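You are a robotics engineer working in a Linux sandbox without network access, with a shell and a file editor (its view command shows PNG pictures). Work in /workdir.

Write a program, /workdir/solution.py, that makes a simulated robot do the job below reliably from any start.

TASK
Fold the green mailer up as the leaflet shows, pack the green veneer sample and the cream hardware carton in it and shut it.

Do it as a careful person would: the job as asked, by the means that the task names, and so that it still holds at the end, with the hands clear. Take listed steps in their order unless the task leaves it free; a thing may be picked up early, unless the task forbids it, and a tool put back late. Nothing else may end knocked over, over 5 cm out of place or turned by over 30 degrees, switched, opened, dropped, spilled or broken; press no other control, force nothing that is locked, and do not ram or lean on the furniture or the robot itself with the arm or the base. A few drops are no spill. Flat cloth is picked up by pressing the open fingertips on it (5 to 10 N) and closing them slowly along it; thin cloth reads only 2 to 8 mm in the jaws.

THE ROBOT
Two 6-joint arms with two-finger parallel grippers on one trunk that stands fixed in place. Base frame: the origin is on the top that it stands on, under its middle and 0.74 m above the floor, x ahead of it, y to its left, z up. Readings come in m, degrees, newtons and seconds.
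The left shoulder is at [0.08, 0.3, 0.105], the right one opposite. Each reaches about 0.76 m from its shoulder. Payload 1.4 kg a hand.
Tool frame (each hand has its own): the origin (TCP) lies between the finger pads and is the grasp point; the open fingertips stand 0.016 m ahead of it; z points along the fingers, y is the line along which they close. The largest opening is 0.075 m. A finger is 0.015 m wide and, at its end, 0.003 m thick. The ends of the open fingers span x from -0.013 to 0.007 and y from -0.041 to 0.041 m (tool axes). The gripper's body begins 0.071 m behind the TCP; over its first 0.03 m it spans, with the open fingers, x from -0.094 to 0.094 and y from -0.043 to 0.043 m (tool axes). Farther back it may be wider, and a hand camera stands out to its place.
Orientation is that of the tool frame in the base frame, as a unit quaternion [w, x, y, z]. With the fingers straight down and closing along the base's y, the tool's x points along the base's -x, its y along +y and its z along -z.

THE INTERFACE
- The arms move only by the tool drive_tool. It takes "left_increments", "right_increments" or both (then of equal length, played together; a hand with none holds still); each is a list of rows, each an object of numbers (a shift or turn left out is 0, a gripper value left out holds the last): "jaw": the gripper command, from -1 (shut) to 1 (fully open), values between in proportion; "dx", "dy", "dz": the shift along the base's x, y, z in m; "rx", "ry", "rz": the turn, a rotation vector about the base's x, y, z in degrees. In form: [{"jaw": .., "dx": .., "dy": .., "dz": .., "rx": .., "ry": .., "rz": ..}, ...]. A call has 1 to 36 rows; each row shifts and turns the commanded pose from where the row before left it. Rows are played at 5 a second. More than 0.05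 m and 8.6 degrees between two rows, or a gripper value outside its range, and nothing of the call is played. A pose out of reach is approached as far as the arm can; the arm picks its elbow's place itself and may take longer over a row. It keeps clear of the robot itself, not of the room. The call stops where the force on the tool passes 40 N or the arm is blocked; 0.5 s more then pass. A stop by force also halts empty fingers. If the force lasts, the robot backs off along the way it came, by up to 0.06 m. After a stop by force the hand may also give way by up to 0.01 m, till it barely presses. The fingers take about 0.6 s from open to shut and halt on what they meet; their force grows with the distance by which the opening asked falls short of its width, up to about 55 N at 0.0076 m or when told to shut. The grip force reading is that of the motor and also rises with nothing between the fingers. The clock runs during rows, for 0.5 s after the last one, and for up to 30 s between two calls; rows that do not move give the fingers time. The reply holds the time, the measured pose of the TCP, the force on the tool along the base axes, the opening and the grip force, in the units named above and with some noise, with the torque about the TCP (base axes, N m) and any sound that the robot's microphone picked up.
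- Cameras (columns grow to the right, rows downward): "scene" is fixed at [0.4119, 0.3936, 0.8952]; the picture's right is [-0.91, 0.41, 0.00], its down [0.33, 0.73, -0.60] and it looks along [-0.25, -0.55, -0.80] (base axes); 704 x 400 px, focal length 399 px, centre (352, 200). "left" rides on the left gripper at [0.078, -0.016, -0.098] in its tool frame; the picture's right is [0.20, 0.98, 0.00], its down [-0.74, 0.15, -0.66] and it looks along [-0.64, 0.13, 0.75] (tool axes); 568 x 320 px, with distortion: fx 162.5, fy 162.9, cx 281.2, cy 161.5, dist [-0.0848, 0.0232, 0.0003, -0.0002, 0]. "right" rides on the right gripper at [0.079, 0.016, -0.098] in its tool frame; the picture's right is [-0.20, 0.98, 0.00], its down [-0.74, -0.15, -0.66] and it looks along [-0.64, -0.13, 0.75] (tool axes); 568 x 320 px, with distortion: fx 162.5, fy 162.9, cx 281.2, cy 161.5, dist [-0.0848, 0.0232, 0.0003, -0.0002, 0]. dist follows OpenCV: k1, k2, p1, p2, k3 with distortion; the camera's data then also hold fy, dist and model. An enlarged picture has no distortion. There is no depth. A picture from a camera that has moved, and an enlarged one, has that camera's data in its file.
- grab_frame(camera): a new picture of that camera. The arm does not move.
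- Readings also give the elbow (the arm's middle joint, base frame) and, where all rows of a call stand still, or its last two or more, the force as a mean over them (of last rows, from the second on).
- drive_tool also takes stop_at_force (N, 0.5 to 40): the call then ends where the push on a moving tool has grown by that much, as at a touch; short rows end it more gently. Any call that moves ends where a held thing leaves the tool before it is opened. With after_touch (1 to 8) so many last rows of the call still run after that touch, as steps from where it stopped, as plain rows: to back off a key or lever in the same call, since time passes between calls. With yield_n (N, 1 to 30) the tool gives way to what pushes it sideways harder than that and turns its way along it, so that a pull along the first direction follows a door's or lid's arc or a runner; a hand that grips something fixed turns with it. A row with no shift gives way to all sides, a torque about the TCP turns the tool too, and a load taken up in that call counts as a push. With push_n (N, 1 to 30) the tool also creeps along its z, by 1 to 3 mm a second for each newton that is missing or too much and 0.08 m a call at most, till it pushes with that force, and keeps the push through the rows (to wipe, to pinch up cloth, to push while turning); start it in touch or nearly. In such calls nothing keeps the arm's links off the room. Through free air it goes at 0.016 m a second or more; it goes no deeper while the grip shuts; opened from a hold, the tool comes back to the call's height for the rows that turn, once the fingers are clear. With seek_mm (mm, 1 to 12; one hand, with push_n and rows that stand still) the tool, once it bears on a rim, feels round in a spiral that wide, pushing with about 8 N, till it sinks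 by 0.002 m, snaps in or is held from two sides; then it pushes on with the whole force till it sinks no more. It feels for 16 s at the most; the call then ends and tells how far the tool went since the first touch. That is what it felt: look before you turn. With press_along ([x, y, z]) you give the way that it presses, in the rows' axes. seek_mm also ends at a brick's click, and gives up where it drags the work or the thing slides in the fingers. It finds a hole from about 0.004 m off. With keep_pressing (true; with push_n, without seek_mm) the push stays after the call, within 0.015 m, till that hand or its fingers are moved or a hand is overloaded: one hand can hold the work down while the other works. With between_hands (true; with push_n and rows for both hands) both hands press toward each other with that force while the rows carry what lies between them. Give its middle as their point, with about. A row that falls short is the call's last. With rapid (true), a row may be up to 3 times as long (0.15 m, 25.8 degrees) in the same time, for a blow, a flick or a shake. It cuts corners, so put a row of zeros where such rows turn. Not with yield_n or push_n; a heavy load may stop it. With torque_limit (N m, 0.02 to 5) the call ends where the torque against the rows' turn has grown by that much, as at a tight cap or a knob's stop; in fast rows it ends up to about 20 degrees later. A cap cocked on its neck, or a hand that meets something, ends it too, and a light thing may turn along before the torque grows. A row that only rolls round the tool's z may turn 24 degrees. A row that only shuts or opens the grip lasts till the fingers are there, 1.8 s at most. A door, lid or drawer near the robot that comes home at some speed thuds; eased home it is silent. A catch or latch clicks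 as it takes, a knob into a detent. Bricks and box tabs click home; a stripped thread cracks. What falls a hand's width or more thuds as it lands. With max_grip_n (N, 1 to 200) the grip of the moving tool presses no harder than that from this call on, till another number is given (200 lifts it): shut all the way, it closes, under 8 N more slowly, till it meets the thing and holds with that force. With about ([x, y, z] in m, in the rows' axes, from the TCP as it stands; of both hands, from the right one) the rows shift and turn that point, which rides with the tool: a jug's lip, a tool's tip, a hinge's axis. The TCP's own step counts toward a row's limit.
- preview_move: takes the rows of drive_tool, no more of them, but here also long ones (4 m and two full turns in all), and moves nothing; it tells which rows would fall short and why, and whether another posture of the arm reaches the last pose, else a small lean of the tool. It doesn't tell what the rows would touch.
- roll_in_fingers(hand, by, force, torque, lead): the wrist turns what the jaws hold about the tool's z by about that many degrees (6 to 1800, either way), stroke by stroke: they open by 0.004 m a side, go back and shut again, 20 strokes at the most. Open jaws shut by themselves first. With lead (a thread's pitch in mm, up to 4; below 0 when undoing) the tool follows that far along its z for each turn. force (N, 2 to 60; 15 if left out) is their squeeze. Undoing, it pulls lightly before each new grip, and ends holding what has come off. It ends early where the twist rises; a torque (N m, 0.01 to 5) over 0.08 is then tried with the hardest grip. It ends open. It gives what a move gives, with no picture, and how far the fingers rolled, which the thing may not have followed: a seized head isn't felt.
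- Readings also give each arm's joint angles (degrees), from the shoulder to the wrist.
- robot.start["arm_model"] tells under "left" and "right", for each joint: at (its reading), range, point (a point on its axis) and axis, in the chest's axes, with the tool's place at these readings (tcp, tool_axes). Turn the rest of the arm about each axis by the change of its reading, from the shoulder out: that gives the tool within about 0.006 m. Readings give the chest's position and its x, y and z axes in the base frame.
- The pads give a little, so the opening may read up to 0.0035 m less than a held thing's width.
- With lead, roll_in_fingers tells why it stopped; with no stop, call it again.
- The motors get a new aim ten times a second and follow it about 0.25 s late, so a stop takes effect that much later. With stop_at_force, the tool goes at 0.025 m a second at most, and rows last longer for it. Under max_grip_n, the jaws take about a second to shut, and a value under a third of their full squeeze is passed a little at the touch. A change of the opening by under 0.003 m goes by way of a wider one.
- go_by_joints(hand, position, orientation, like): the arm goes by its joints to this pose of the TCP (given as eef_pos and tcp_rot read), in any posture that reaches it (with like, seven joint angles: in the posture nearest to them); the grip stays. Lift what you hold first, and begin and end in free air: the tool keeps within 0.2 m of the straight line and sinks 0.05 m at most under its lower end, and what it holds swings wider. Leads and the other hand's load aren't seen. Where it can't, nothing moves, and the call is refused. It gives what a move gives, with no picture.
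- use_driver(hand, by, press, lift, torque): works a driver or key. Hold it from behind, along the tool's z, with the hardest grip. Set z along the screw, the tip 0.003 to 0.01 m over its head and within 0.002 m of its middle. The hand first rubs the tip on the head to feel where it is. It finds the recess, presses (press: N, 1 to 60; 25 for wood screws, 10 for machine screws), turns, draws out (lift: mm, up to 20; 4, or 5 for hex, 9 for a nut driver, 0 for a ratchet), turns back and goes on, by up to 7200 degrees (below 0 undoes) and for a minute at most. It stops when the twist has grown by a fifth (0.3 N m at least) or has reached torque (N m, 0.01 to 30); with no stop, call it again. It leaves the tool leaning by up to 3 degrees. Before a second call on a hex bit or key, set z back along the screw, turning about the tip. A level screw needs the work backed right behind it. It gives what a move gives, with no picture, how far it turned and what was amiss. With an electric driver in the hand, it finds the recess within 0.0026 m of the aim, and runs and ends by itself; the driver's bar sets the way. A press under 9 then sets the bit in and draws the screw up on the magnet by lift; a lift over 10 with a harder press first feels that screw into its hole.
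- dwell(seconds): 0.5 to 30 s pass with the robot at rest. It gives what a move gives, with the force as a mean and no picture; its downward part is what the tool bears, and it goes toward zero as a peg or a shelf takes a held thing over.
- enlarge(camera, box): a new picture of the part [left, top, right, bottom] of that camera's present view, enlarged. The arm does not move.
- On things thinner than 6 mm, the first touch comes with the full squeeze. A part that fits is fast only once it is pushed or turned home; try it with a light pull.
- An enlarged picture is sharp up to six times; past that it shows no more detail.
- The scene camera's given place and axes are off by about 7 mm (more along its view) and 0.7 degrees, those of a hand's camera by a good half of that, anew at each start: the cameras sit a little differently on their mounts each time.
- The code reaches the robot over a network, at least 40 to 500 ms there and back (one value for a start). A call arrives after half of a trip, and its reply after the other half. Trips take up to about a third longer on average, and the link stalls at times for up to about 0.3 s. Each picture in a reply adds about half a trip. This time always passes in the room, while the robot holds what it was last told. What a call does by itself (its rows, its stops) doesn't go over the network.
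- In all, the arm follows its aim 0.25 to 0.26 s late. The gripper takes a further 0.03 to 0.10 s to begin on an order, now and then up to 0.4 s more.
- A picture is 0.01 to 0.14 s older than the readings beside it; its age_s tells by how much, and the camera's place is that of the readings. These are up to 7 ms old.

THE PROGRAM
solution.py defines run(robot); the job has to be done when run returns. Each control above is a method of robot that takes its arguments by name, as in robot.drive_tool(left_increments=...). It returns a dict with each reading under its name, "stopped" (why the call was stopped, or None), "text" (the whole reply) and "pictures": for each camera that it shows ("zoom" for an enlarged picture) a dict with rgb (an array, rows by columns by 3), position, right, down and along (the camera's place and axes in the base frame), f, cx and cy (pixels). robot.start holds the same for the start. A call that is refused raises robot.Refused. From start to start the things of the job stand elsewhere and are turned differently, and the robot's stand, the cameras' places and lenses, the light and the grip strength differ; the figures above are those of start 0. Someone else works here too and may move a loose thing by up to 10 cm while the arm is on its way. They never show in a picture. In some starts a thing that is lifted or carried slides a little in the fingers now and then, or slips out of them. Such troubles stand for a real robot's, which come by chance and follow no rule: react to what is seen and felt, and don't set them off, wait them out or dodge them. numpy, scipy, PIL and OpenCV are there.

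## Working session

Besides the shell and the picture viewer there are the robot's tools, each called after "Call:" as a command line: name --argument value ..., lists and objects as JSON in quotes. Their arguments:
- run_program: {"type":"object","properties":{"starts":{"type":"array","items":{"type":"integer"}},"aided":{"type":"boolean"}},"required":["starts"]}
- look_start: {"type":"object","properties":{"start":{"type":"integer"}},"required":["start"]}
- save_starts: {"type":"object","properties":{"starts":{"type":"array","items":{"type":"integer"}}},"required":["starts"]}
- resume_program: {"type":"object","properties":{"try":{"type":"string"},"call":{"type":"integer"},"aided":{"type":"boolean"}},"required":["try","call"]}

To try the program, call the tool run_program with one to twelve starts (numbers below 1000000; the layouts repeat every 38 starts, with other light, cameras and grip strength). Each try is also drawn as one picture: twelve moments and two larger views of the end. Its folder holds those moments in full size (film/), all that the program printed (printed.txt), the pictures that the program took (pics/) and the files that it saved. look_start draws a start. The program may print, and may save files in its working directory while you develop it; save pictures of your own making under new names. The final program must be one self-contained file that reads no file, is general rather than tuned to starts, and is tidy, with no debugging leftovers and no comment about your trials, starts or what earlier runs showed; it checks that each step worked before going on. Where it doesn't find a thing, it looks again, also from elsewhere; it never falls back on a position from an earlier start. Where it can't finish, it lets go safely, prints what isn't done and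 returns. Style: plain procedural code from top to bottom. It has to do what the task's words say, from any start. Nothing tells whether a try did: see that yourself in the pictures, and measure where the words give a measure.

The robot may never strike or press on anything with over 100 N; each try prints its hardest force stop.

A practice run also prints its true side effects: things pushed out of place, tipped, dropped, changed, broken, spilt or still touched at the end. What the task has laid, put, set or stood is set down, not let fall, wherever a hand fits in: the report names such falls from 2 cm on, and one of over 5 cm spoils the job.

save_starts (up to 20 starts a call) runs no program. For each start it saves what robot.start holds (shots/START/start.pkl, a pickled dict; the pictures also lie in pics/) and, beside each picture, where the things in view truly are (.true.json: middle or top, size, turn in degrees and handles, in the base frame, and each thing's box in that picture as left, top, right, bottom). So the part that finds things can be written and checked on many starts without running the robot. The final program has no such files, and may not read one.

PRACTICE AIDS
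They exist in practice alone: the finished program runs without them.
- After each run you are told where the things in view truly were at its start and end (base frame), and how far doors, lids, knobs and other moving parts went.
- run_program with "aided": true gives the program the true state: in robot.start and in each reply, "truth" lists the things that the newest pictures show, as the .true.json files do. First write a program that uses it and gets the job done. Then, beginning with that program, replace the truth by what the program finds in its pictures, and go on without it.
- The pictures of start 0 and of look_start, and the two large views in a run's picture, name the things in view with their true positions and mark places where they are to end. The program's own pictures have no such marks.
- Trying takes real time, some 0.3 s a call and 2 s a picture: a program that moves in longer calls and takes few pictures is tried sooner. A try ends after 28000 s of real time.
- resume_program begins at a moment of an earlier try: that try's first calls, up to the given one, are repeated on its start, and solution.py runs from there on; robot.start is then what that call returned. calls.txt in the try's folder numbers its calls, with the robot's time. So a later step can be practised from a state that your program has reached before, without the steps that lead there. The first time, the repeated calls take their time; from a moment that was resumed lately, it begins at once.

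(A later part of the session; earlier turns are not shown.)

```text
truly, at the start (base frame, m): green mailer middle [0.237, -0.145, 0.002], turned 79.0 degrees; green veneer sample middle [0.039, -0.449, 0.008], turned 41.0 degrees; green mailer inside top [0.233, -0.144, 0.003], turned 79.0 degrees; cream hardware carton middle [0.056, 0.147, 0.009], turned -107.0 degrees; green mailer left front ear middle [0.297, -0.279, 0.002], turned to -0.0 degrees (shut 90.0, open 0.0); green mailer front wall middle [0.322, -0.162, 0.002], turned to 0.0 degrees (shut 90.0, open 0.0); green mailer left outer wall middle [0.211, -0.271, 0.002], turned to -0.0 degrees (shut 90.0, open 0.0); green mailer left wall top middle [0.205, -0.305, 0.002], turned to 0.0 degrees (shut 90.0, open 0.0); green mailer left inner wall middle [0.198, -0.337, 0.002], turned to 0.0 degrees (shut 90.0, open 0.0); green mailer right front ear middle [0.344, -0.044, 0.002], turned to -0.0 degrees (shut 90.0, open 0.0); green mailer left back ear middle [0.129, -0.246, 0.002], turned to 0.0 degrees (shut 90.0, open 0.0); green mailer right inner wall middle [0.276, 0.047, 0.002], turned to 0.0 degrees (shut 90.0, open 0.0); green mailer back wall middle [0.151, -0.128, 0.002], turned to -0.0 degrees (shut 90.0, open 0.0); green mailer right wall top middle [0.269, 0.015, 0.002], turned to 0.0 degrees (shut 90.0, open 0.0); green mailer right outer wall middle [0.262, -0.018, 0.002], turned to -0.0 degrees (shut 90.0, open 0.0); green mailer left lid wing middle [0.046, -0.218, 0.002], turned to 0.0 degrees (shut 90.0, open 0.0)
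truly, at the end (base frame, m): green mailer middle [0.235, -0.025, 0.002], turned -96.0 degrees; green veneer sample middle [0.228, -0.028, 0.011], turned -99.0 degrees; green mailer inside top [0.239, -0.025, 0.003], turned -96.0 degrees; cream hardware carton middle [0.228, -0.025, 0.028], turned -99.0 degrees; green mailer right wall top middle [0.225, -0.119, 0.062], turned to 91.0 degrees (shut 90.0, open 0.0); green mailer right outer wall middle [0.224, -0.123, 0.032], turned to 89.6 degrees (shut 90.0, open 0.0); green mailer right back ear middle [0.256, -0.123, 0.031], turned to 89.5 degrees (shut 90.0, open 0.0); green mailer right inner wall middle [0.225, -0.116, 0.032], turned to 88.3 degrees (shut 90.0, open 0.0); green mailer right front ear middle [0.194, -0.116, 0.03], turned to 89.5 degrees (shut 90.0, open 0.0); green mailer right lid wing middle [0.228, -0.111, 0.038], turned to 92.6 degrees (shut 90.0, open 0.0); green mailer left wall top middle [0.246, 0.07, 0.062], turned to 92.7 degrees (shut 90.0, open 0.0); green mailer left outer wall middle [0.246, 0.073, 0.032], turned to 89.6 degrees (shut 90.0, open 0.0); green mailer left inner wall middle [0.246, 0.066, 0.032], turned to 86.7 degrees (shut 90.0, open 0.0); green mailer left lid wing middle [0.248, 0.06, 0.038], turned to 92.6 degrees (shut 90.0, open 0.0); green mailer lid middle [0.238, -0.025, 0.06], turned to 93.2 degrees (shut 90.0, open 0.0)
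truly, parts that move: green mailer left front ear turns from 90 (shut) to 0 (open) degrees: -0 at the start, -0.1 to 108.9 on the way, 89.5 at the end; green mailer front wall turns from 90 (shut) to 0 (open) degrees: 0 at the start, 0 to 91.3 on the way, 90.9 at the end; green mailer left outer wall turns from 90 (shut) to 0 (open) degrees: -0 at the start, -0 to 92 on the way, 89.6 at the end; green mailer left wall top turns from 90 (shut) to 0 (open) degrees: 0 at the start, -0.1 to 98 on the way, 92.7 at the end; green mailer left inner wall turns from 90 (shut) to 0 (open) degrees: 0 at the start, -0.1 to 107.9 on the way, 86.7 at the end; green mailer right front ear turns from 90 (shut) to 0 (open) degrees: -0 at the start, -1.6 to 89.5 on the way, 89.5 at the end; green mailer left back ear turns from 90 (shut) to 0 (open) degrees: 0 at the start, 0 to 96 on the way, 89.5 at the end; green mailer right inner wall turns from 90 (shut) to 0 (open) degrees: 0 at the start, -0.1 to 107.8 on the way, 88.3 at the end
Put in: the load has slipped out of the jaws.
The mailer is folded, packed and shut.

start 216: the program ran to its end; ended at 1219 s after 478 calls; force stops 0; side effects: none; picture: runs/092_start216/film.png
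truly, at the start (base frame, m): green mailer middle [0.246, -0.018, 0.002], turned 49.0 degrees; green veneer sample middle [0.312, -0.277, 0.008], turned -155.0 degrees; green mailer inside top [0.243, -0.016, 0.003], turned 49.0 degrees; cream hardware carton middle [0.254, 0.339, 0.009], turned 5.0 degrees; green mailer right inner wall middle [0.373, 0.131, 0.002], turned to 0.0 degrees (shut 90.0, open 0.0); green mailer right wall top middle [0.352, 0.105, 0.002], turned to 0.0 degrees (shut 90.0, open 0.0); green mailer left front ear middle [0.233, -0.165, 0.002], turned to -0.0 degrees (shut 90.0, open 0.0); green mailer right back ear middle [0.259, 0.128, 0.002], turned to 0.0 degrees (shut 90.0, open 0.0); green mailer right outer wall middle [0.33, 0.08, 0.002], turned to -0.0 degrees (shut 90.0, open 0.0); green mailer front wall middle [0.312, -0.075, 0.002], turned to 0.0 degrees (shut 90.0, open 0.0); green mailer right lid wing middle [0.186, 0.177, 0.002], turned to 0.0 degrees (shut 90.0, open 0.0); green mailer right front ear middle [0.389, 0.017, 0.002], turned to -0.0 degrees (shut 90.0, open 0.0); green mailer left outer wall middle [0.162, -0.116, 0.002], turned to -0.0 degrees (shut 90.0, open 0.0); green mailer left wall top middle [0.14, -0.142, 0.002], turned to 0.0 degrees (shut 90.0, open 0.0); green mailer left inner wall middle [0.118, -0.167, 0.002], turned to 0.0 degrees (shut 90.0, open 0.0); green mailer back wall middle [0.18, 0.038, 0.002], turned to -0.0 degrees (shut 90.0, open 0.0)
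truly, at the end (base frame, m): green mailer left wall top middle [0.275, 0.111, 0.062], turned to 92.6 degrees (shut 90.0, open 0.0); green mailer left outer wall middle [0.275, 0.114, 0.032], turned to 89.6 degrees (shut 90.0, open 0.0); green mailer left inner wall middle [0.274, 0.107, 0.032], turned to 86.7 degrees (shut 90.0, open 0.0); green mailer left lid wing middle [0.274, 0.102, 0.038], turned to 92.4 degrees (shut 90.0, open 0.0); green mailer right wall top middle [0.25, -0.078, 0.062], turned to 92.9 degrees (shut 90.0, open 0.0); green mailer right outer wall middle [0.249, -0.081, 0.032], turned to 89.6 degrees (shut 90.0, open 0.0); green mailer right inner wall middle [0.25, -0.074, 0.032], turned to 86.4 degrees (shut 90.0, open 0.0); green mailer right lid wing middle [0.252, -0.068, 0.038], turned to 92.7 degrees (shut 90.0, open 0.0); green mailer lid middle [0.263, 0.017, 0.06], turned to 91.3 degrees (shut 90.0, open 0.0); green mailer front wall middle [0.206, 0.024, 0.032], turned to 89.1 degrees (shut 90.0, open 0.0); green mailer tuck flap middle [0.209, 0.024, 0.031], turned to 88.3 degrees (shut 90.0, open 0.0)
truly, parts that move: green mailer right inner wall turns from 90 (shut) to 0 (open) degrees: 0 at the start, 0 to 107.3 on the way, 86.4 at the end; green mailer right wall top turns from 90 (shut) to 0 (open) degrees: 0 at the start, 0 to 98.2 on the way, 92.9 at the end; green mailer left front ear turns from 90 (shut) to 0 (open) degrees: -0 at the start, -0.4 to 89.9 on the way, 89.5 at the end; green mailer right back ear turns from 90 (shut) to 0 (open) degrees: 0 at the start, 0 to 95.7 on the way, 89.5 at the end; green mailer right outer wall turns from 90 (shut) to 0 (open) degrees: -0 at the start, -0 to 92.1 on the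 way, 89.6 at the end; green mailer front wall turns from 90 (shut) to 0 (open) degrees: 0 at the start, 0 to 91.2 on the way, 89.1 at the end; green mailer right lid wing turns from 90 (shut) to 0 (open) degrees: 0 at the start, 0 to 172 on the way, 92.7 at the end; green mailer right front ear turns from 90 (shut) to 0 (open) degrees: -0 at the start, -0.3 to 107.2 on the way, 89.5 at the end
The mailer is folded, packed and shut.

start 217: the program did not end by itself; ended at 322 s after 103 calls; force stops 0; side effects: none; picture: runs/092_start217/film.png
truly, at the start (base frame, m): green mailer middle [0.234, -0.292, 0.002], turned -37.0 degrees; green veneer sample middle [0.132, 0.125, 0.008], turned -51.0 degrees; green mailer inside top [0.236, -0.289, 0.003], turned -37.0 degrees; cream hardware carton middle [0.58, -0.474, 0.009], turned -55.0 degrees; green mailer right front ear middle [0.277, -0.433, 0.002], turned to -0.0 degrees (shut 90.0, open 0.0); green mailer front wall middle [0.181, -0.361, 0.002], turned to 0.0 degrees (shut 90.0, open 0.0); green mailer right wall top middle [0.363, -0.391, 0.002], turned to 0.0 degrees (shut 90.0, open 0.0); green mailer right inner wall middle [0.39, -0.411, 0.002], turned to 0.0 degrees (shut 90.0, open 0.0); green mailer right outer wall middle [0.336, -0.37, 0.002], turned to -0.0 degrees (shut 90.0, open 0.0); leaflet middle [0.508, -0.013, 0.133], turned -42.0 degrees; green mailer left lid wing middle [0.251, -0.088, 0.002], turned to 0.0 degrees (shut 90.0, open 0.0); green mailer tuck flap middle [0.387, -0.09, 0.002], turned to -0.0 degrees (shut 90.0, open 0.0); green mailer left front ear middle [0.086, -0.288, 0.002], turned to -0.0 degrees (shut 90.0, open 0.0); green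 mailer right back ear middle [0.381, -0.297, 0.002], turned to 0.0 degrees (shut 90.0, open 0.0); green mailer lid middle [0.338, -0.155, 0.002], turned to -0.0 degrees (shut 90.0, open 0.0); green mailer left back ear middle [0.19, -0.152, 0.002], turned to 0.0 degrees (shut 90.0, open 0.0)
truly, at the end (base frame, m): green mailer middle [0.288, -0.379, 0.002], turned -35.0 degrees; green veneer sample middle [0.206, 0.327, 0.008], turned -90.0 degrees; green mailer inside top [0.29, -0.375, 0.003], turned -35.0 degrees; cream hardware carton middle [0.451, -0.722, 0.009], turned -45.0 degrees; green mailer right front ear middle [0.344, -0.506, 0.027], turned to -0.1 degrees (shut 90.0, open 0.0); green mailer front wall middle [0.246, -0.437, 0.028], turned to 60.3 degrees (shut 90.0, open 0.0); green mailer right outer wall middle [0.393, -0.453, 0.002], turned to 0.2 degrees (shut 90.0, open 0.0); green mailer right wall top middle [0.42, -0.473, 0.002], turned to -0.1 degrees (shut 90.0, open 0.0); green mailer right inner wall middle [0.448, -0.492, 0.002], turned to -0.1 degrees (shut 90.0, open 0.0); green mailer left front ear middle [0.149, -0.367, 0.027], turned to -0.1 degrees (shut 90.0, open 0.0); green mailer right back ear middle [0.435, -0.378, 0.002], turned to 0.4 degrees (shut 90.0, open 0.0); green mailer back wall middle [0.338, -0.308, 0.002], turned to 0.1 degrees (shut 90.0, open 0.0); green mailer left outer wall middle [0.182, -0.304, 0.002], turned to 0.2 degrees (shut 90.0, open 0.0); green mailer left wall top middle [0.155, -0.285, 0.002], turned to -0.1 degrees (shut 90.0, open 0.0); green mailer left back ear middle [0.239, -0.24, 0.002], turned to 0.3 degrees (shut 90.0, open 0.0); green mailer right lid wing middle [0.477, -0.301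, 0.002], turned to 0.2 degrees (shut 90.0, open 0.0)
truly, parts that move: green mailer right front ear turns from 90 (shut) to 0 (open) degrees: -0 at the start, -0.1 to -0 on the way, -0.1 at the end; green mailer front wall turns from 90 (shut) to 0 (open) degrees: 0 at the start, 0 to 90.3 on the way, 60.3 at the end; green mailer right wall top turns from 90 (shut) to 0 (open) degrees: 0 at the start, -0.1 to 0 on the way, -0.1 at the end; green mailer right inner wall turns from 90 (shut) to 0 (open) degrees: 0 at the start, -0.1 to 0 on the way, -0.1 at the end; green mailer right outer wall turns from 90 (shut) to 0 (open) degrees: -0 at the start, -0 to 0.4 on the way, 0.2 at the end; green mailer left lid wing turns from 90 (shut) to 0 (open) degrees: 0 at the start, 0 to 0.2 on the way, 0.2 at the end; green mailer tuck flap turns from 90 (shut) to 0 (open) degrees: -0 at the start, -0 to -0 on the way, 0 at the end; green mailer left front ear turns from 90 (shut) to 0 (open) degrees: -0 at the start, -0.1 to -0 on the way, -0.1 at the end

start 227: the program ran to its end; ended at 1497 s after 510 calls; force stops 0; side effects: none; picture: runs/092_start227/film.png
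truly, at the start (base frame, m): green mailer middle [0.236, -0.37, 0.002], turned -35.0 degrees; green veneer sample middle [0.214, -0.043, 0.008], turned 22.0 degrees; green mailer inside top [0.238, -0.367, 0.003], turned -35.0 degrees; cream hardware carton middle [0.568, -0.326, 0.009], turned -171.0 degrees; green mailer right front ear middle [0.284, -0.509, 0.002], turned to -0.0 degrees (shut 90.0, open 0.0); green mailer front wall middle [0.186, -0.441, 0.002], turned to 0.0 degrees (shut 90.0, open 0.0); green mailer right outer wall middle [0.341, -0.445, 0.002], turned to -0.0 degrees (shut 90.0, open 0.0); green mailer right wall top middle [0.369, -0.464, 0.002], turned to 0.0 degrees (shut 90.0, open 0.0); green mailer right inner wall middle [0.396, -0.483, 0.002], turned to 0.0 degrees (shut 90.0, open 0.0); green mailer left front ear middle [0.089, -0.37, 0.002], turned to -0.0 degrees (shut 90.0, open 0.0); green mailer right back ear middle [0.383, -0.369, 0.002], turned to 0.0 degrees (shut 90.0, open 0.0); green mailer left outer wall middle [0.131, -0.295, 0.002], turned to -0.0 degrees (shut 90.0, open 0.0); green mailer back wall middle [0.286, -0.299, 0.002], turned to -0.0 degrees (shut 90.0, open 0.0); green mailer left wall top middle [0.103, -0.276, 0.002], turned to 0.0 degrees (shut 90.0, open 0.0); green mailer left inner wall middle [0.076, -0.256, 0.002], turned to 0.0 degrees (shut 90.0, open 0.0); leaflet middle [0.566, -0.071, 0.133], turned -43.0 degrees
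truly, at the end (base frame, m): green mailer middle [0.219, -0.086, 0.002], turned -88.0 degrees; green veneer sample middle [0.218, -0.084, 0.011], turned 91.0 degrees; cream hardware carton middle [0.217, -0.085, 0.028], turned -89.0 degrees; green mailer left wall top middle [0.216, 0.009, 0.063], turned to 78.3 degrees (shut 90.0, open 0.0); green mailer left outer wall middle [0.216, 0.012, 0.032], turned to 89.7 degrees (shut 90.0, open 0.0); green mailer left inner wall middle [0.216, 0.005, 0.034], turned to 100.9 degrees (shut 90.0, open 0.0); green mailer left lid wing middle [0.218, 0.0, 0.038], turned to 92.9 degrees (shut 90.0, open 0.0); green mailer left front ear middle [0.181, 0.008, 0.033], turned to 89.5 degrees (shut 90.0, open 0.0); green mailer right wall top middle [0.222, -0.181, 0.063], turned to 86.7 degrees (shut 90.0, open 0.0); green mailer right outer wall middle [0.222, -0.185, 0.032], turned to 89.5 degrees (shut 90.0, open 0.0); green mailer right front ear middle [0.187, -0.182, 0.033], turned to 89.5 degrees (shut 90.0, open 0.0); green mailer right inner wall middle [0.222, -0.177, 0.033], turned to 92.6 degrees (shut 90.0, open 0.0); green mailer right lid wing middle [0.223, -0.172, 0.038], turned to 93.1 degrees (shut 90.0, open 0.0); green mailer lid middle [0.22, -0.086, 0.06], turned to 92.4 degrees (shut 90.0, open 0.0); green mailer back wall middle [0.275, -0.084, 0.032], turned to 90.0 degrees (shut 90.0, open 0.0); green mailer tuck flap middle [0.165, -0.088, 0.031], turned to 86.9 degrees (shut 90.0, open 0.0)
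truly, parts that move: green mailer right front ear turns from 90 (shut) to 0 (open) degrees: -0 at the start, -0.1 to 111.1 on the way, 89.5 at the end; green mailer front wall turns from 90 (shut) to 0 (open) degrees: 0 at the start, 0 to 91.2 on the way, 84.7 at the end; green mailer right outer wall turns from 90 (shut) to 0 (open) degrees: -0 at the start, -0.2 to 92.2 on the way, 89.5 at the end; green mailer right wall top turns from 90 (shut) to 0 (open) degrees: 0 at the start, -0.1 to 97.1 on the way, 86.7 at the end; green mailer right inner wall turns from 90 (shut) to 0 (open) degrees: 0 at the start, 0 to 110.4 on the way, 92.6 at the end; green mailer left front ear turns from 90 (shut) to 0 (open) degrees: -0 at the start, -5.1 to 89.7 on the way, 89.5 at the end; green mailer right back ear turns from 90 (shut) to 0 (open) degrees: 0 at the start, 0 to 97.3 on the way, 89.5 at the end; green mailer left outer wall turns from 90 (shut) to 0 (open) degrees: -0 at the start, -0 to 90.2 on the way, 89.7 at the end
Seat wall: a move was cut short.
The mailer is folded, packed and shut.
```

```bash
cd /workdir && wc -l src/* && cat src/6_plan* && ls runs | tail -15
```

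```text
   186 src/1_arm.py
   146 src/2_box.py
   250 src/3_move.py
   237 src/4_see.py
   154 src/4b_find.py
   265 src/5_folds.py
   159 src/6_plan.py
   250 src/7_look.py
   413 src/8_steps.py
   151 src/8b_items.py
   118 src/9_run.py
  2329 total
# ---------------------------------------------------------------- choosing where the mailer should lie

HOLDS = list(product(SIDE, (1, -1), (125, 100, 135, 85)))
PLACES = lattice(np.arange(0.12, 0.53, 0.015), np.arange(-0.45, 0.46, 0.015), range(-198, 20, 6))


def wrapped(change):
    """A change of pose, with its turn taken the short way round."""
    return change - 360 * np.round(change / 360 * Z)


def pose_distance(poses, pose):
    return np.linalg.norm(wrapped(poses - pose) * [1, 1, 0.002], axis=-1)


def room_at(hand, ways, poses, room=30.0, other=None):
    """For each pose of the ways, the arm's least room on them: in degrees at a joint or in millimetres round the arm."""
    room, turns = np.zeros(len(poses)) + room, rot(Z, poses[:, 2])
    for exact, way in product((False, True), ways):
        live = np.flatnonzero(room > 0)
        if not len(live):
            break
        p, R = turns[live] @ way['p'] + poses[live] * [1, 1, 0], turns[live] @ way['R']
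        if exact:
            q = true_inverse(hand, p, R)
            aim = pressing(hand, q, way['at'], turns[live] @ way['force'])
            room[live] = np.min([room[live], joint_room(q), joint_room(aim), 1000 * body_gap(hand, aim),
                                 1000 * arm_room(hand, q, way['width'], other=other)], 0)
        else:
            room[live[joint_room(inverse(hand, p, R)) < -3]] = 0
    return room


def mailer_room(poses):
    """For each pose, how far (mm) the mailer keeps from the things round it and, with more care, its weight from the table's edge."""
    rim = rim_points(panel_frames(lying_at(0 * Z, STATE['box'])))[::6]
    points = with_radii(put(rim, poses), [0.012] * len(rim))
    feet = [[*foot_of(hand)[:2], z, 0.055] for hand in SIDE for z in (0.03, 0.1)]
    return 1000 * np.min([leaflet_distance(points[..., :3]).min(-1) - 0.012, ball_gap(points, item_balls()),
                          ball_gap(points[..., rim[:, 2] > 0.015, :], np.vstack([POST[:8], feet])),
                          0.22 * (on_table(put(np.array([[0, 0.06, 0], [0, -0.02, 0]]), poses)).min(-1) - 0.012)], 0)


def gap_between(hand, ways, other_ways, poses, shape):
    """For each pose, the least gap (mm) between the two arms on their ways, and between their links and the mailer."""
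    turns, middles, arms = rot(Z, poses[:, 2])[:, None], poses[:, None] * [1, 1, 0], []
    for arm, path in ((hand, ways), (OTHER[hand], other_ways))[:1 + bool(other_ways)]:
        p, R = (np.array([way[key] for way in path if 'alone' not in way]) for key in 'pR')
        arms.append(arm_balls(arm, true_inverse(arm, put(p, poses), turns @ R), 0))
    links = np.concatenate(arms, 1)[:, :, 20:]
    card = card_distance(panel_frames(lying_at(0 * Z, shape)), (links[..., :3] - middles[:, None]) @ turns, NAMES[:5]) - links[..., 3]
    apart = ball_gap(*(balls.reshape(len(poses), -1, 4) for balls in arms)) if other_ways else 1
    return 1000 * np.minimum(apart - 0.008, card.min((1, 2)) + 0.01)


def best_of(places, jobs, helps, angles):
    """The job (hand, side, ways), the other hand's hold and the mailer's pose that leave the arms the most room, and that room.

    helps(hold, side) gives the ways of the other hand; the angles are those of panels that the job takes out of the arms' way.
    """
    change = wrapped(places - box_pose())
    poses = box_pose() + np.vstack([0 * Z, change])
    effort = np.r_[-1.5, 12 * np.hypot(*change.T[:2]) + 0.02 * abs(change[:, 2])]
    best, choice = -99, None
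    for hand, side, ways in jobs:
        room = room_at(hand, ways, poses, 13)
        room[room > 0] = np.minimum(room[room > 0], 2 * mailer_room(poses[room > 0]))
        for hold in (hold for hold in HOLDS if hold[0] != hand):
            other_ways = helps(hold, side)
            both = room_at(hold[0], hold_path(hold, easy_wall())[:3:2] + other_ways, poses, room)
            toll = effort + (hold != STATE['hold']) + 2 * (hold[1] == side) + 1.5 * (hold[2] != 125) + 999 * (both <= 0)
            for batch in np.array_split(np.argsort(toll - both)[:400], min(20, len(poses))):
                if both[batch[0]] - toll[batch[0]] > best:
                    least = np.minimum(both[batch], gap_between(hand, ways, other_ways, poses[batch], dict(STATE['box'], **angles)))
                    scores = least - toll[batch] - 999 * (least <= 0)
                    if scores.max() > best:
                        best, choice = scores.max(), ((hand, side, ways), hold, poses[batch[scores.argmax()]], least[scores.argmax()])
    return choice


def best_place(jobs, helps, places=PLACES, **angles):
    """Like best_of, first among the places nearby, then ever farther, and at last between the places."""
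    for some, enough in ((places[pose_distance(places, box_pose()) < 0.07], 10), (places[::5], 10), (places, 7)):
        choice = best_of(some, jobs, helps, angles)
        if choice and choice[3] > enough:
            return choice
    if choice:
        places = places[pose_distance(places, choice[2]) < 0.06]
    else:
        places = places[np.any([room_at(hand, ways[::4], places) > 0 for hand, _, ways in jobs], 0)]
    choice = best_of((places[:, None] + lattice((0, 0.0075), (0, 0.0075), (0, 3))).reshape(-1, 3), jobs, helps, angles)
    if not choice:
        raise Trouble('there is no place where both hands reach the mailer')
    return choice


def lies_at(goal, leeway=1):
    return (abs(wrapped(goal - box_pose())) < leeway * np.array([0.008, 0.008, 3])).all()


def reachable_place(jobs, helps, **angles):
    """Like best_place, but a place that the mailer cannot be slid to is taken only for want of another, and has no room then."""
    places, choices = PLACES, []
    with suppress(Trouble):
        while len(choices) < 4:
            job, hold, goal, room = best_place(jobs, helps, places, **angles)
            if lies_at(goal) or next_stroke(goal, hold):
                return job, hold, goal, room
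            choices.append((job, hold, goal, 0))
            places = places[pose_distance(places, goal) > 0.15]
    if not choices:
        raise Trouble('there is no place where both hands reach the mailer')
    return choices[0]


def hold_room(poses):
    """For each of the mailer's poses and each hold, the arm's room while the other arm rests."""
    resting = {hand: arm_balls(hand, STATE['rest'][hand], OPEN) for hand in SIDE}
    return np.stack([room_at(hold[0], hold_path(hold, easy_wall())[:3:2], poses, other=resting[OTHER[hold[0]]]) for hold in HOLDS], -1)


def easy_wall():
    """The angle at which the front wall is held while the mailer is moved."""
    return (68, 83, 88)[min(2, len(STATE['folded']))]


def next_stroke(goal, last_hold):
    """The hold for the next stroke on the mailer's way to the goal, the number of poses that it lasts, and the whole way; or None."""
    start, rng = box_pose(), np.random.default_rng(0)
    change = wrapped(goal - start)
    least, choice = 50, None
    for count, enough in ((1, 2.5), (100, 4.5), (500, 50)):
        changes = change - np.outer(np.arange(count) % 2, Z) * 360 * np.sign(change[2]) * (abs(change[2]) > 100)
        corners = start + np.linspace(0, 1, 4)[:, None, None] * changes
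        corners[1:3, 1:] += (rng.normal(size=(count - 1, 3)) + rng.normal(size=(2, count - 1, 3))) * [0.035, 0.05, 15]
        length = (np.linalg.norm(np.diff(corners, axis=0) * [1, 1, 0.004], axis=2)).sum(0)
        steps = int(np.median(length) / 0.075) + 1
        tracks = np.concatenate([np.linspace(a, b, steps, endpoint=False) for a, b in zip(corners, corners[1:])] + [corners[3:]])
        clear = mailer_room(tracks)
        free = (clear >= min(0, clear[0, 0]) - 1).all(0)
        if not free.any():
            continue
        tracks, length = tracks[:, free], length[free]
        room = hold_room(tracks.reshape(-1, 3))
        toll = np.where(room > 0, np.exp(-abs(room) / 3), 99).reshape(len(tracks), -1, len(HOLDS))
        to_go, swaps = toll[-1] + [last_hold not in (None, hold) for hold in HOLDS], []
        for here in toll[-2::-1]:
            stay = here + to_go
            to_go = np.minimum(stay, 1 + 3 * here + (stay + 2 * here).min(1, keepdims=True))
            swaps.insert(0, to_go < stay)
        cost = stay + length[:, None] + [hold != STATE['hold'] for hold in HOLDS]
        track, k = np.unravel_index(cost.argmin(), cost.shape)
        if cost.min() < least:
            least, choice = cost.min(), (HOLDS[k], ([swap[track, k] for swap in swaps[1:]] + [True]).index(True) + 2, tracks[:, track])
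        if least < enough:
            return choice
    return None


091_start6
091_start63
091_start75
092_start200
092_start201
092_start202
092_start204
092_start205
092_start206
092_start207
092_start209
092_start213
092_start216
092_start217
092_start227
```

```bash
cd /workdir && for s in 204 205 217 209; do echo == $s; ls runs/092_start$s | head -20; tail -5 runs/092_start$s/printed.txt | cut -c1-250; tail -3 runs/092_start$s/calls.txt | cut -c1-200; done; free -g; nproc
```

```text
== 204
calls.txt
film
film.png
log.txt
pics
printed.txt
solution.py
130 330.9 s grab_frame
131 332.5 s dwell
132 332.8 s enlarge
== 205
calls.txt
film
film.png
log.txt
pics
printed.txt
solution.py
88 243.8 s drive_tool
89 243.9 s grab_frame
90 244.0 s enlarge
== 217
calls.txt
film
film.png
log.txt
pics
printed.txt
solution.py
101 320.6 s dwell
102 321.0 s grab_frame
103 321.6 s enlarge
== 209
calls.txt
film
film.png
log.txt
pics
printed.txt
solution.py
t91.png
Raise front wall: a move was cut short.
310 824.4 s drive_tool
311 824.7 s grab_frame
312 825.2 s enlarge
               total        used        free      shared  buff/cache   available
Mem:               3           0           3           0           0           3
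Swap:              0           0           0
2
```

```bash
cd /workdir && for s in 204 205 217 209; do echo == $s; tail -6 runs/092_start$s/log.txt | cut -c1-260; done; cat lt; cat dev/plan.py; cat dev/sh.py
```

```text
== 204
 l#121 l 0.90 M16,2,23 e1,0,1 
>#121 raise_front_wall 
  .123 ra818 l[-3 -5 -1]F[-3 -2 13]w6 F=85
  .124 ra819 l[ 2  1 -4]F[0 0 0]w40 F=62
 l#132 l 0.93 M16,3,23 e0,0,1 
TROUBLE#132 there is no place where both hands reach the mailer best_place
== 205
  .81 ra816 r[-2  0 -3]F[-1  0 -2]w75 F=47
 l#84 r 0.95 M31,-37,-39 e-1,0,-1 
>#84 raise_front_wall 
  .86 ra818 r[ 1 -5  0]F[ 0 -2 13]w2 F=89
  .87 ra819 r[-1 -2 -2]F[-1  1  0]w40 F=60
 l#90 r 0.94 M31,-37,-39 e0,-1,-1 
== 217
  .92 ra816 r[-1  0 -2]F[ 0  1 -1]w75 F=47
 l#95 r 0.95 M28,-39,-35 e2,0,0 
>#95 raise_front_wall 
  .97 ra818 r[ 3 -3 -1]F[-2 -1 14]w2 F=90
  .98 ra819 r[-2  0 -4]F[-1 -1  0]w40 F=60
 l#103 r 0.94 M29,-38,-35 e0,1,0 
== 209
  .306 ra902 l[-1 -2 -3]F[ 2  0 -1]w2 tilt35 F=35
  .307 ra903 r[ 7  2 -5]F[2 2 0]w0 tilt35 
  .308 ra904 r[ 5  1 -4]F[ 0 -1 -1]w0 F=55 o+=19 t+=10 i+=9
  .309 ra905 r[-1  0  1]F[-1 -2 -1]w0 o+=57 t+=1 i+=1 fe+=80 be+=69
 l#312 r 0.91 M23,8,-61 e-1,1,0 
TROUBLE#312 there is no place where both hands reach the mailer best_place
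#!/usr/bin/env python3
"""./lt RUN START [from-to ...]: compact log; without ranges the steps and the lines round the first trouble"""
import sys,glob,re
L=[re.sub(r'\.([] ])',r'\1',re.sub(' +',' ',l.strip()).replace('[ ','[').replace(' ]',']')) for l in open(glob.glob('/workdir/runs/%03d_start%s'%(int(sys.argv[1]),sys.argv[2]))[0]+'/log.txt')]
N=[];n=0
for l in L:
    m=re.search(r'(?:#|^\.|^! )(\d+)',l); n=int(m[1]) if m else n; N.append(n)
if sys.argv[3:]:
    for r in sys.argv[3:]: a,b=map(int,r.split('-')); print('; '.join(l for l,n in zip(L,N) if a<=n<=b))
else:
    o=[]
    for l in L:
        if not l: continue
        if l[0]=='>': w=l.split(); o.append(w[0][1:]+''.join(p[:2] for p in w[1].split('_'))+(w[2][0]+w[-1][-1] if w[2:] else ''))
        elif 'no place where both' in l or l.endswith('was blocked') and 'leant' not in l: pass
        elif l.startswith('TROUBLE'): o.append(' '.join(l.split()[:-1])[6:50].upper())
        elif l[0]=='!' and 'held thing' not in l: o.append(l[:60])
        elif l[:2]=='l#' and float(l.split()[2])<.7: o.append(' '.join(l.split()[:3]))
        elif l[:3] in('END','dra','Tra'): o.append(l[:22])
    print(sys.argv[2]+':',' '.join(o))
"""planning-only dry run: python3 dev/plan.py starts..."""
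import os; os.environ["OMP_NUM_THREADS"]=os.environ["OPENBLAS_NUM_THREADS"]="1"
import sys,glob,time,traceback,pickle
sys.path.insert(0,'/workdir/dev'); from mock import Mock
def dry(n):
    g={}
    for f in sorted(glob.glob('/workdir/src/*.py')): exec(compile(open(f).read(),f,'exec'),g)
    exec(compile(open('/workdir/dev/plan_in.py').read(),'/workdir/dev/plan_in.py','exec'),g); m=Mock(n); g['N']=n; t=time.time()
    try: g['run'](m); e='OK'
    except Exception as x: e='FAIL '+str(x)[:50]+' '+'>'.join('%s:%d'%(f.name,f.lineno) for f in traceback.extract_tb(x.__traceback__)[5:])
    print(n,e,'L%d'%g['L'][0],*g['OUT'],flush=True,end='; ')
if __name__=='__main__':
    from multiprocessing import Pool
    Pool(2).map(dry,[int(a) for a in sys.argv[1:]],1)
"""offline shell: exec this, then boot(n)"""
import os; os.environ['OMP_NUM_THREADS']=os.environ['OPENBLAS_NUM_THREADS']='1'
import sys,glob,time,pickle,json
from PIL import Image
sys.path.insert(0,'/workdir/dev'); from mock import Mock
for _f in sorted(glob.glob('/workdir/src/*.py')): exec(compile(open(_f).read(),_f,'exec'))
np.set_printoptions(precision=3,suppress=True,linewidth=170)
def boot(n):
    g=globals(); g['N']=n
    if 'OUT' not in g: exec(open('/workdir/dev/plan_in.py').read(),g)
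    g['do_job']=g['find_mailer']; STATE.clear(); run(Mock(n))
def sheet(ims,cols,name='a'):
    h,w=np.max([i.shape[:2] for i in ims],0); ims=[np.pad(np.clip(i,0,255).astype(np.uint8),((0,h-i.shape[0]),(0,w-i.shape[1]),(0,0))) for i in ims]; ims+=[0*ims[0]]*(-len(ims)%cols)
    Image.fromarray(np.vstack([np.hstack(ims[i:i+cols]) for i in range(0,len(ims),cols)])).save(f'/workdir/tmp/{name}.png')
def why(h,ways,pose):
    L=[]
    for i,w in enumerate(at_pose(ways,pose)):
        q=true_inverse(h,w['p'],w['R']); B=arm_balls(h,q,w['width'])
        for qq in (q,postures(h,[w])[0]): m=np.minimum(qq-JOINT_LOW,JOINT_HIGH-qq); L.append((m.min(),'J%d'%(m.argmin()+1),i))
        for a,b,n,k in ((B[:15],B[15:20],'own',10),(B,POST,'post',0),(B[:15],np.array([[*foot_of(h)[:2],.03,.045]]),'foot',0),(B,item_balls(),'item',0)): L.append((1000*ball_gap(a,b)+k,n,i))
        L+=[(1000*(B[10:,2]-B[10:,3]).min(),'table',i),(1000*(leaflet_distance(B[:,:3])-B[:,3]).min()-8,'leaf',i)]
    seen={}
    for v,n,i in sorted(L): seen.setdefault(n,'%d%s@%d'%(v,n,i))
    return ' '.join(list(seen.values())[:3])
def gapwhy(hand,ways,ow,pose,**k):
    a,b=[arm_balls(h,postures(h,at_pose([backed_off(w,0) for w in p],pose)),0) for h,p in((hand,ways),(OTHER[hand],ow))]
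    d=np.linalg.norm(a[:,:,None,None,:3]-b[...,:3],axis=-1)-a[:,:,None,None,3]-b[...,3]; l=np.vstack([a,b]); c=(card_distance(panel_frames(lying_at(pose,dict(STATE['box'],**k))),l[...,:3])-l[...,3]); c[:,:16]=1
    return 'gap%d w%db%d-w%db%d'%(1000*d.min()+20,*np.unravel_index(d.argmin(),d.shape))+' card%d w%db%d'%(1000*c.min()+10,*np.unravel_index(c.argmin(),c.shape))
def diag(jobs,helps,top=2,**k):
    for hand,side,ways in jobs:
        P=PLACES; r=room_at(hand,ways,P); r[r>0]=np.minimum(r[r>0],2*mailer_room(P[r>0])); L=[]
        for hold in HOLDS:
            if hold[0]!=hand: ow=helps(hold,side); b=room_at(hold[0],hold_path(hold,easy_wall())[:3:2]+ow,P,r); L.append((b.max(),(b>5).sum(),hold,b.argmax()))
        for v,n,hold,i in sorted(L)[::-1][:top]:
            ow=helps(hold,side)
            print(hand[0],'alone%d'%r.max(),*(('%.0f n%d'%(v,n),hold[1:],P[i],why(hand,ways,P[i]),'/',why(hold[0],hold_path(hold,easy_wall())[:3:2]+ow,P[i]),gapwhy(hand,ways,ow,P[i],**k)) if v>0 else '-'))
            if v<=0: break
from functools import lru_cache
def seg(a,b,d=4): a,b=np.array(a,float),np.array(b,float); return np.linspace(a,b,max(2,int(np.linalg.norm(b-a)/d)+1))
@lru_cache(99)
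def cloud(w,s=-1):
    """balls in the tool frame, mm"""
    P=[]
    for z in (16,13,10,6,2,-2,-6,-10,-15,-20,-25,-30,-35,-40,-45,-50,-57):
        x0=np.interp(-z,[-16,0,20,37,47,51],[-4,-19,-38,-55,-75,-95]); t=np.interp(-z,[-16,0,12,20,35,50,58],[3,4.5,7,10,16,22,24])
        for sg in(1,-1):
            for y in ((w/2+t,) if w<3 else (w/2,w/2+t)): P.append(seg((x0,sg*y,z),(8,sg*y,z),5 if z>-12 else 9))
    for z in(-58,-72,-86):
        c=[(-96,-44,z),(8,-44,z),(8,44,z),(-96,44,z)]
        for a,b in zip(c,c[1:]+c[:1]): P.append(seg(a,b,9))
    P=np.vstack(P); P=np.c_[P,0*P[:,0]]
    B=[(-44,0,-100,29),(-44,0,-125,29),(-80,0,-95,18),(-44,0,-166,42),(85,-16*s,-108,17)]+[(*p,5) for p in seg((-15,0,-122),(70,-16*s,-112),10)]
    return np.vstack([P,B])/1000
def pts(way,s=-1):
    c=cloud(round(way['width']*1000),s); return way['p']+c[:,:3]@way['R'].T,c[:,3]
def gaps(way,box,s=-1,names=NAMES):
    P,r=pts(way,s); F=panel_frames(box); d={n:1000*(card_distance(F,P,[n])-r).min() for n in names}; d['table']=1000*(P[:,2]-r).min(); return d
def near(way,lim=8,s=-1,**ang): return ' '.join('%s:%d'%(k,v) for k,v in gaps(way,dict(FLAT,**ang),s).items() if v<lim)
def load(run_,n,start='*'):
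    d=glob.glob('/workdir/runs/%03d_start%s'%(run_,start))[0]; S=pickle.load(open(d+'/states.pkl','rb')); STATE.clear(); STATE.update({'load':{},'table':pickle.load(open('/workdir/tmp/table.pkl','rb'))[int(d.split('start')[1])%38],**pickle.loads(S[n])[0]})
    r={}
    for h in SIDE:
        p,R=forward(h,STATE['command'][h])[:2]; x,y,z,w=Rotation.from_matrix(R).as_quat(); r.update({h+'_eef_pos':p,h+'_tcp_rot':[w,x,y,z],h+'_width':STATE['way'][h]['width']})
    STATE['reading']=r; return d
TN={'front':'front wall','back':'back wall','lid':'lid','tuck':'tuck flap'}
for t_,s_ in (('+','right'),('-','left')): TN.update({'outer'+t_:s_+' outer wall','top'+t_:s_+' wall top','inner'+t_:s_+' inner wall','front ear'+t_:s_+' front ear','back ear'+t_:s_+' back ear','wing'+t_:s_+' lid wing'})
@lru_cache(4)
def _pics(d): return pickle.load(open(d+'/pics.pkl','rb'))
def pic(run_,n,start='*'):
    """the camera of picture-call n, and the true box in the program's frame"""
    d=load(run_,n-1,start); p=[p for p in _pics(d) if p[0]==n][0]; STATE['reading']=p[3]; T=p[4]; cam=view_of(p[1],p[2])
    if 'green mailer' not in T: return cam,None
    o=pickle.loads(pickle.load(open(d+'/states.pkl','rb'))[n-1])[1]; m=T['green mailer']; xy=rot(Z,o[2])[:2,:2]@m['centre'][:2]+o[:2]
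    return cam,dict(FLAT,x=xy[0],y=xy[1],yaw=m['yaw']+o[2],**{k:T['green mailer '+t]['now'] for k,t in TN.items() if 'green mailer '+t in T})
def draw(cam,box=None,k=1):
    im=cv2.resize((255*(cam['rgb']/255)**.8).astype(np.uint8),None,fx=k,fy=k)
    if box is not None:
        _,P,uv,nm=outline_in_view(panel_frames(box),cam); off=edge_offsets(cam,uv,nm,3)/slack(cam,P) if len(uv) else []
        for p,o in zip(uv,off): cv2.circle(im,tuple(int(v) for v in (p+.5)*k),1,(255,255,0) if abs(o)<1.2 else (255,0,0) if np.isnan(o) else (0,128,255),-1)
    return im
def fail(n): STATE.clear(); STATE.update(pickle.load(open('/workdir/tmp/fail%d.pkl'%n,'rb')))
```

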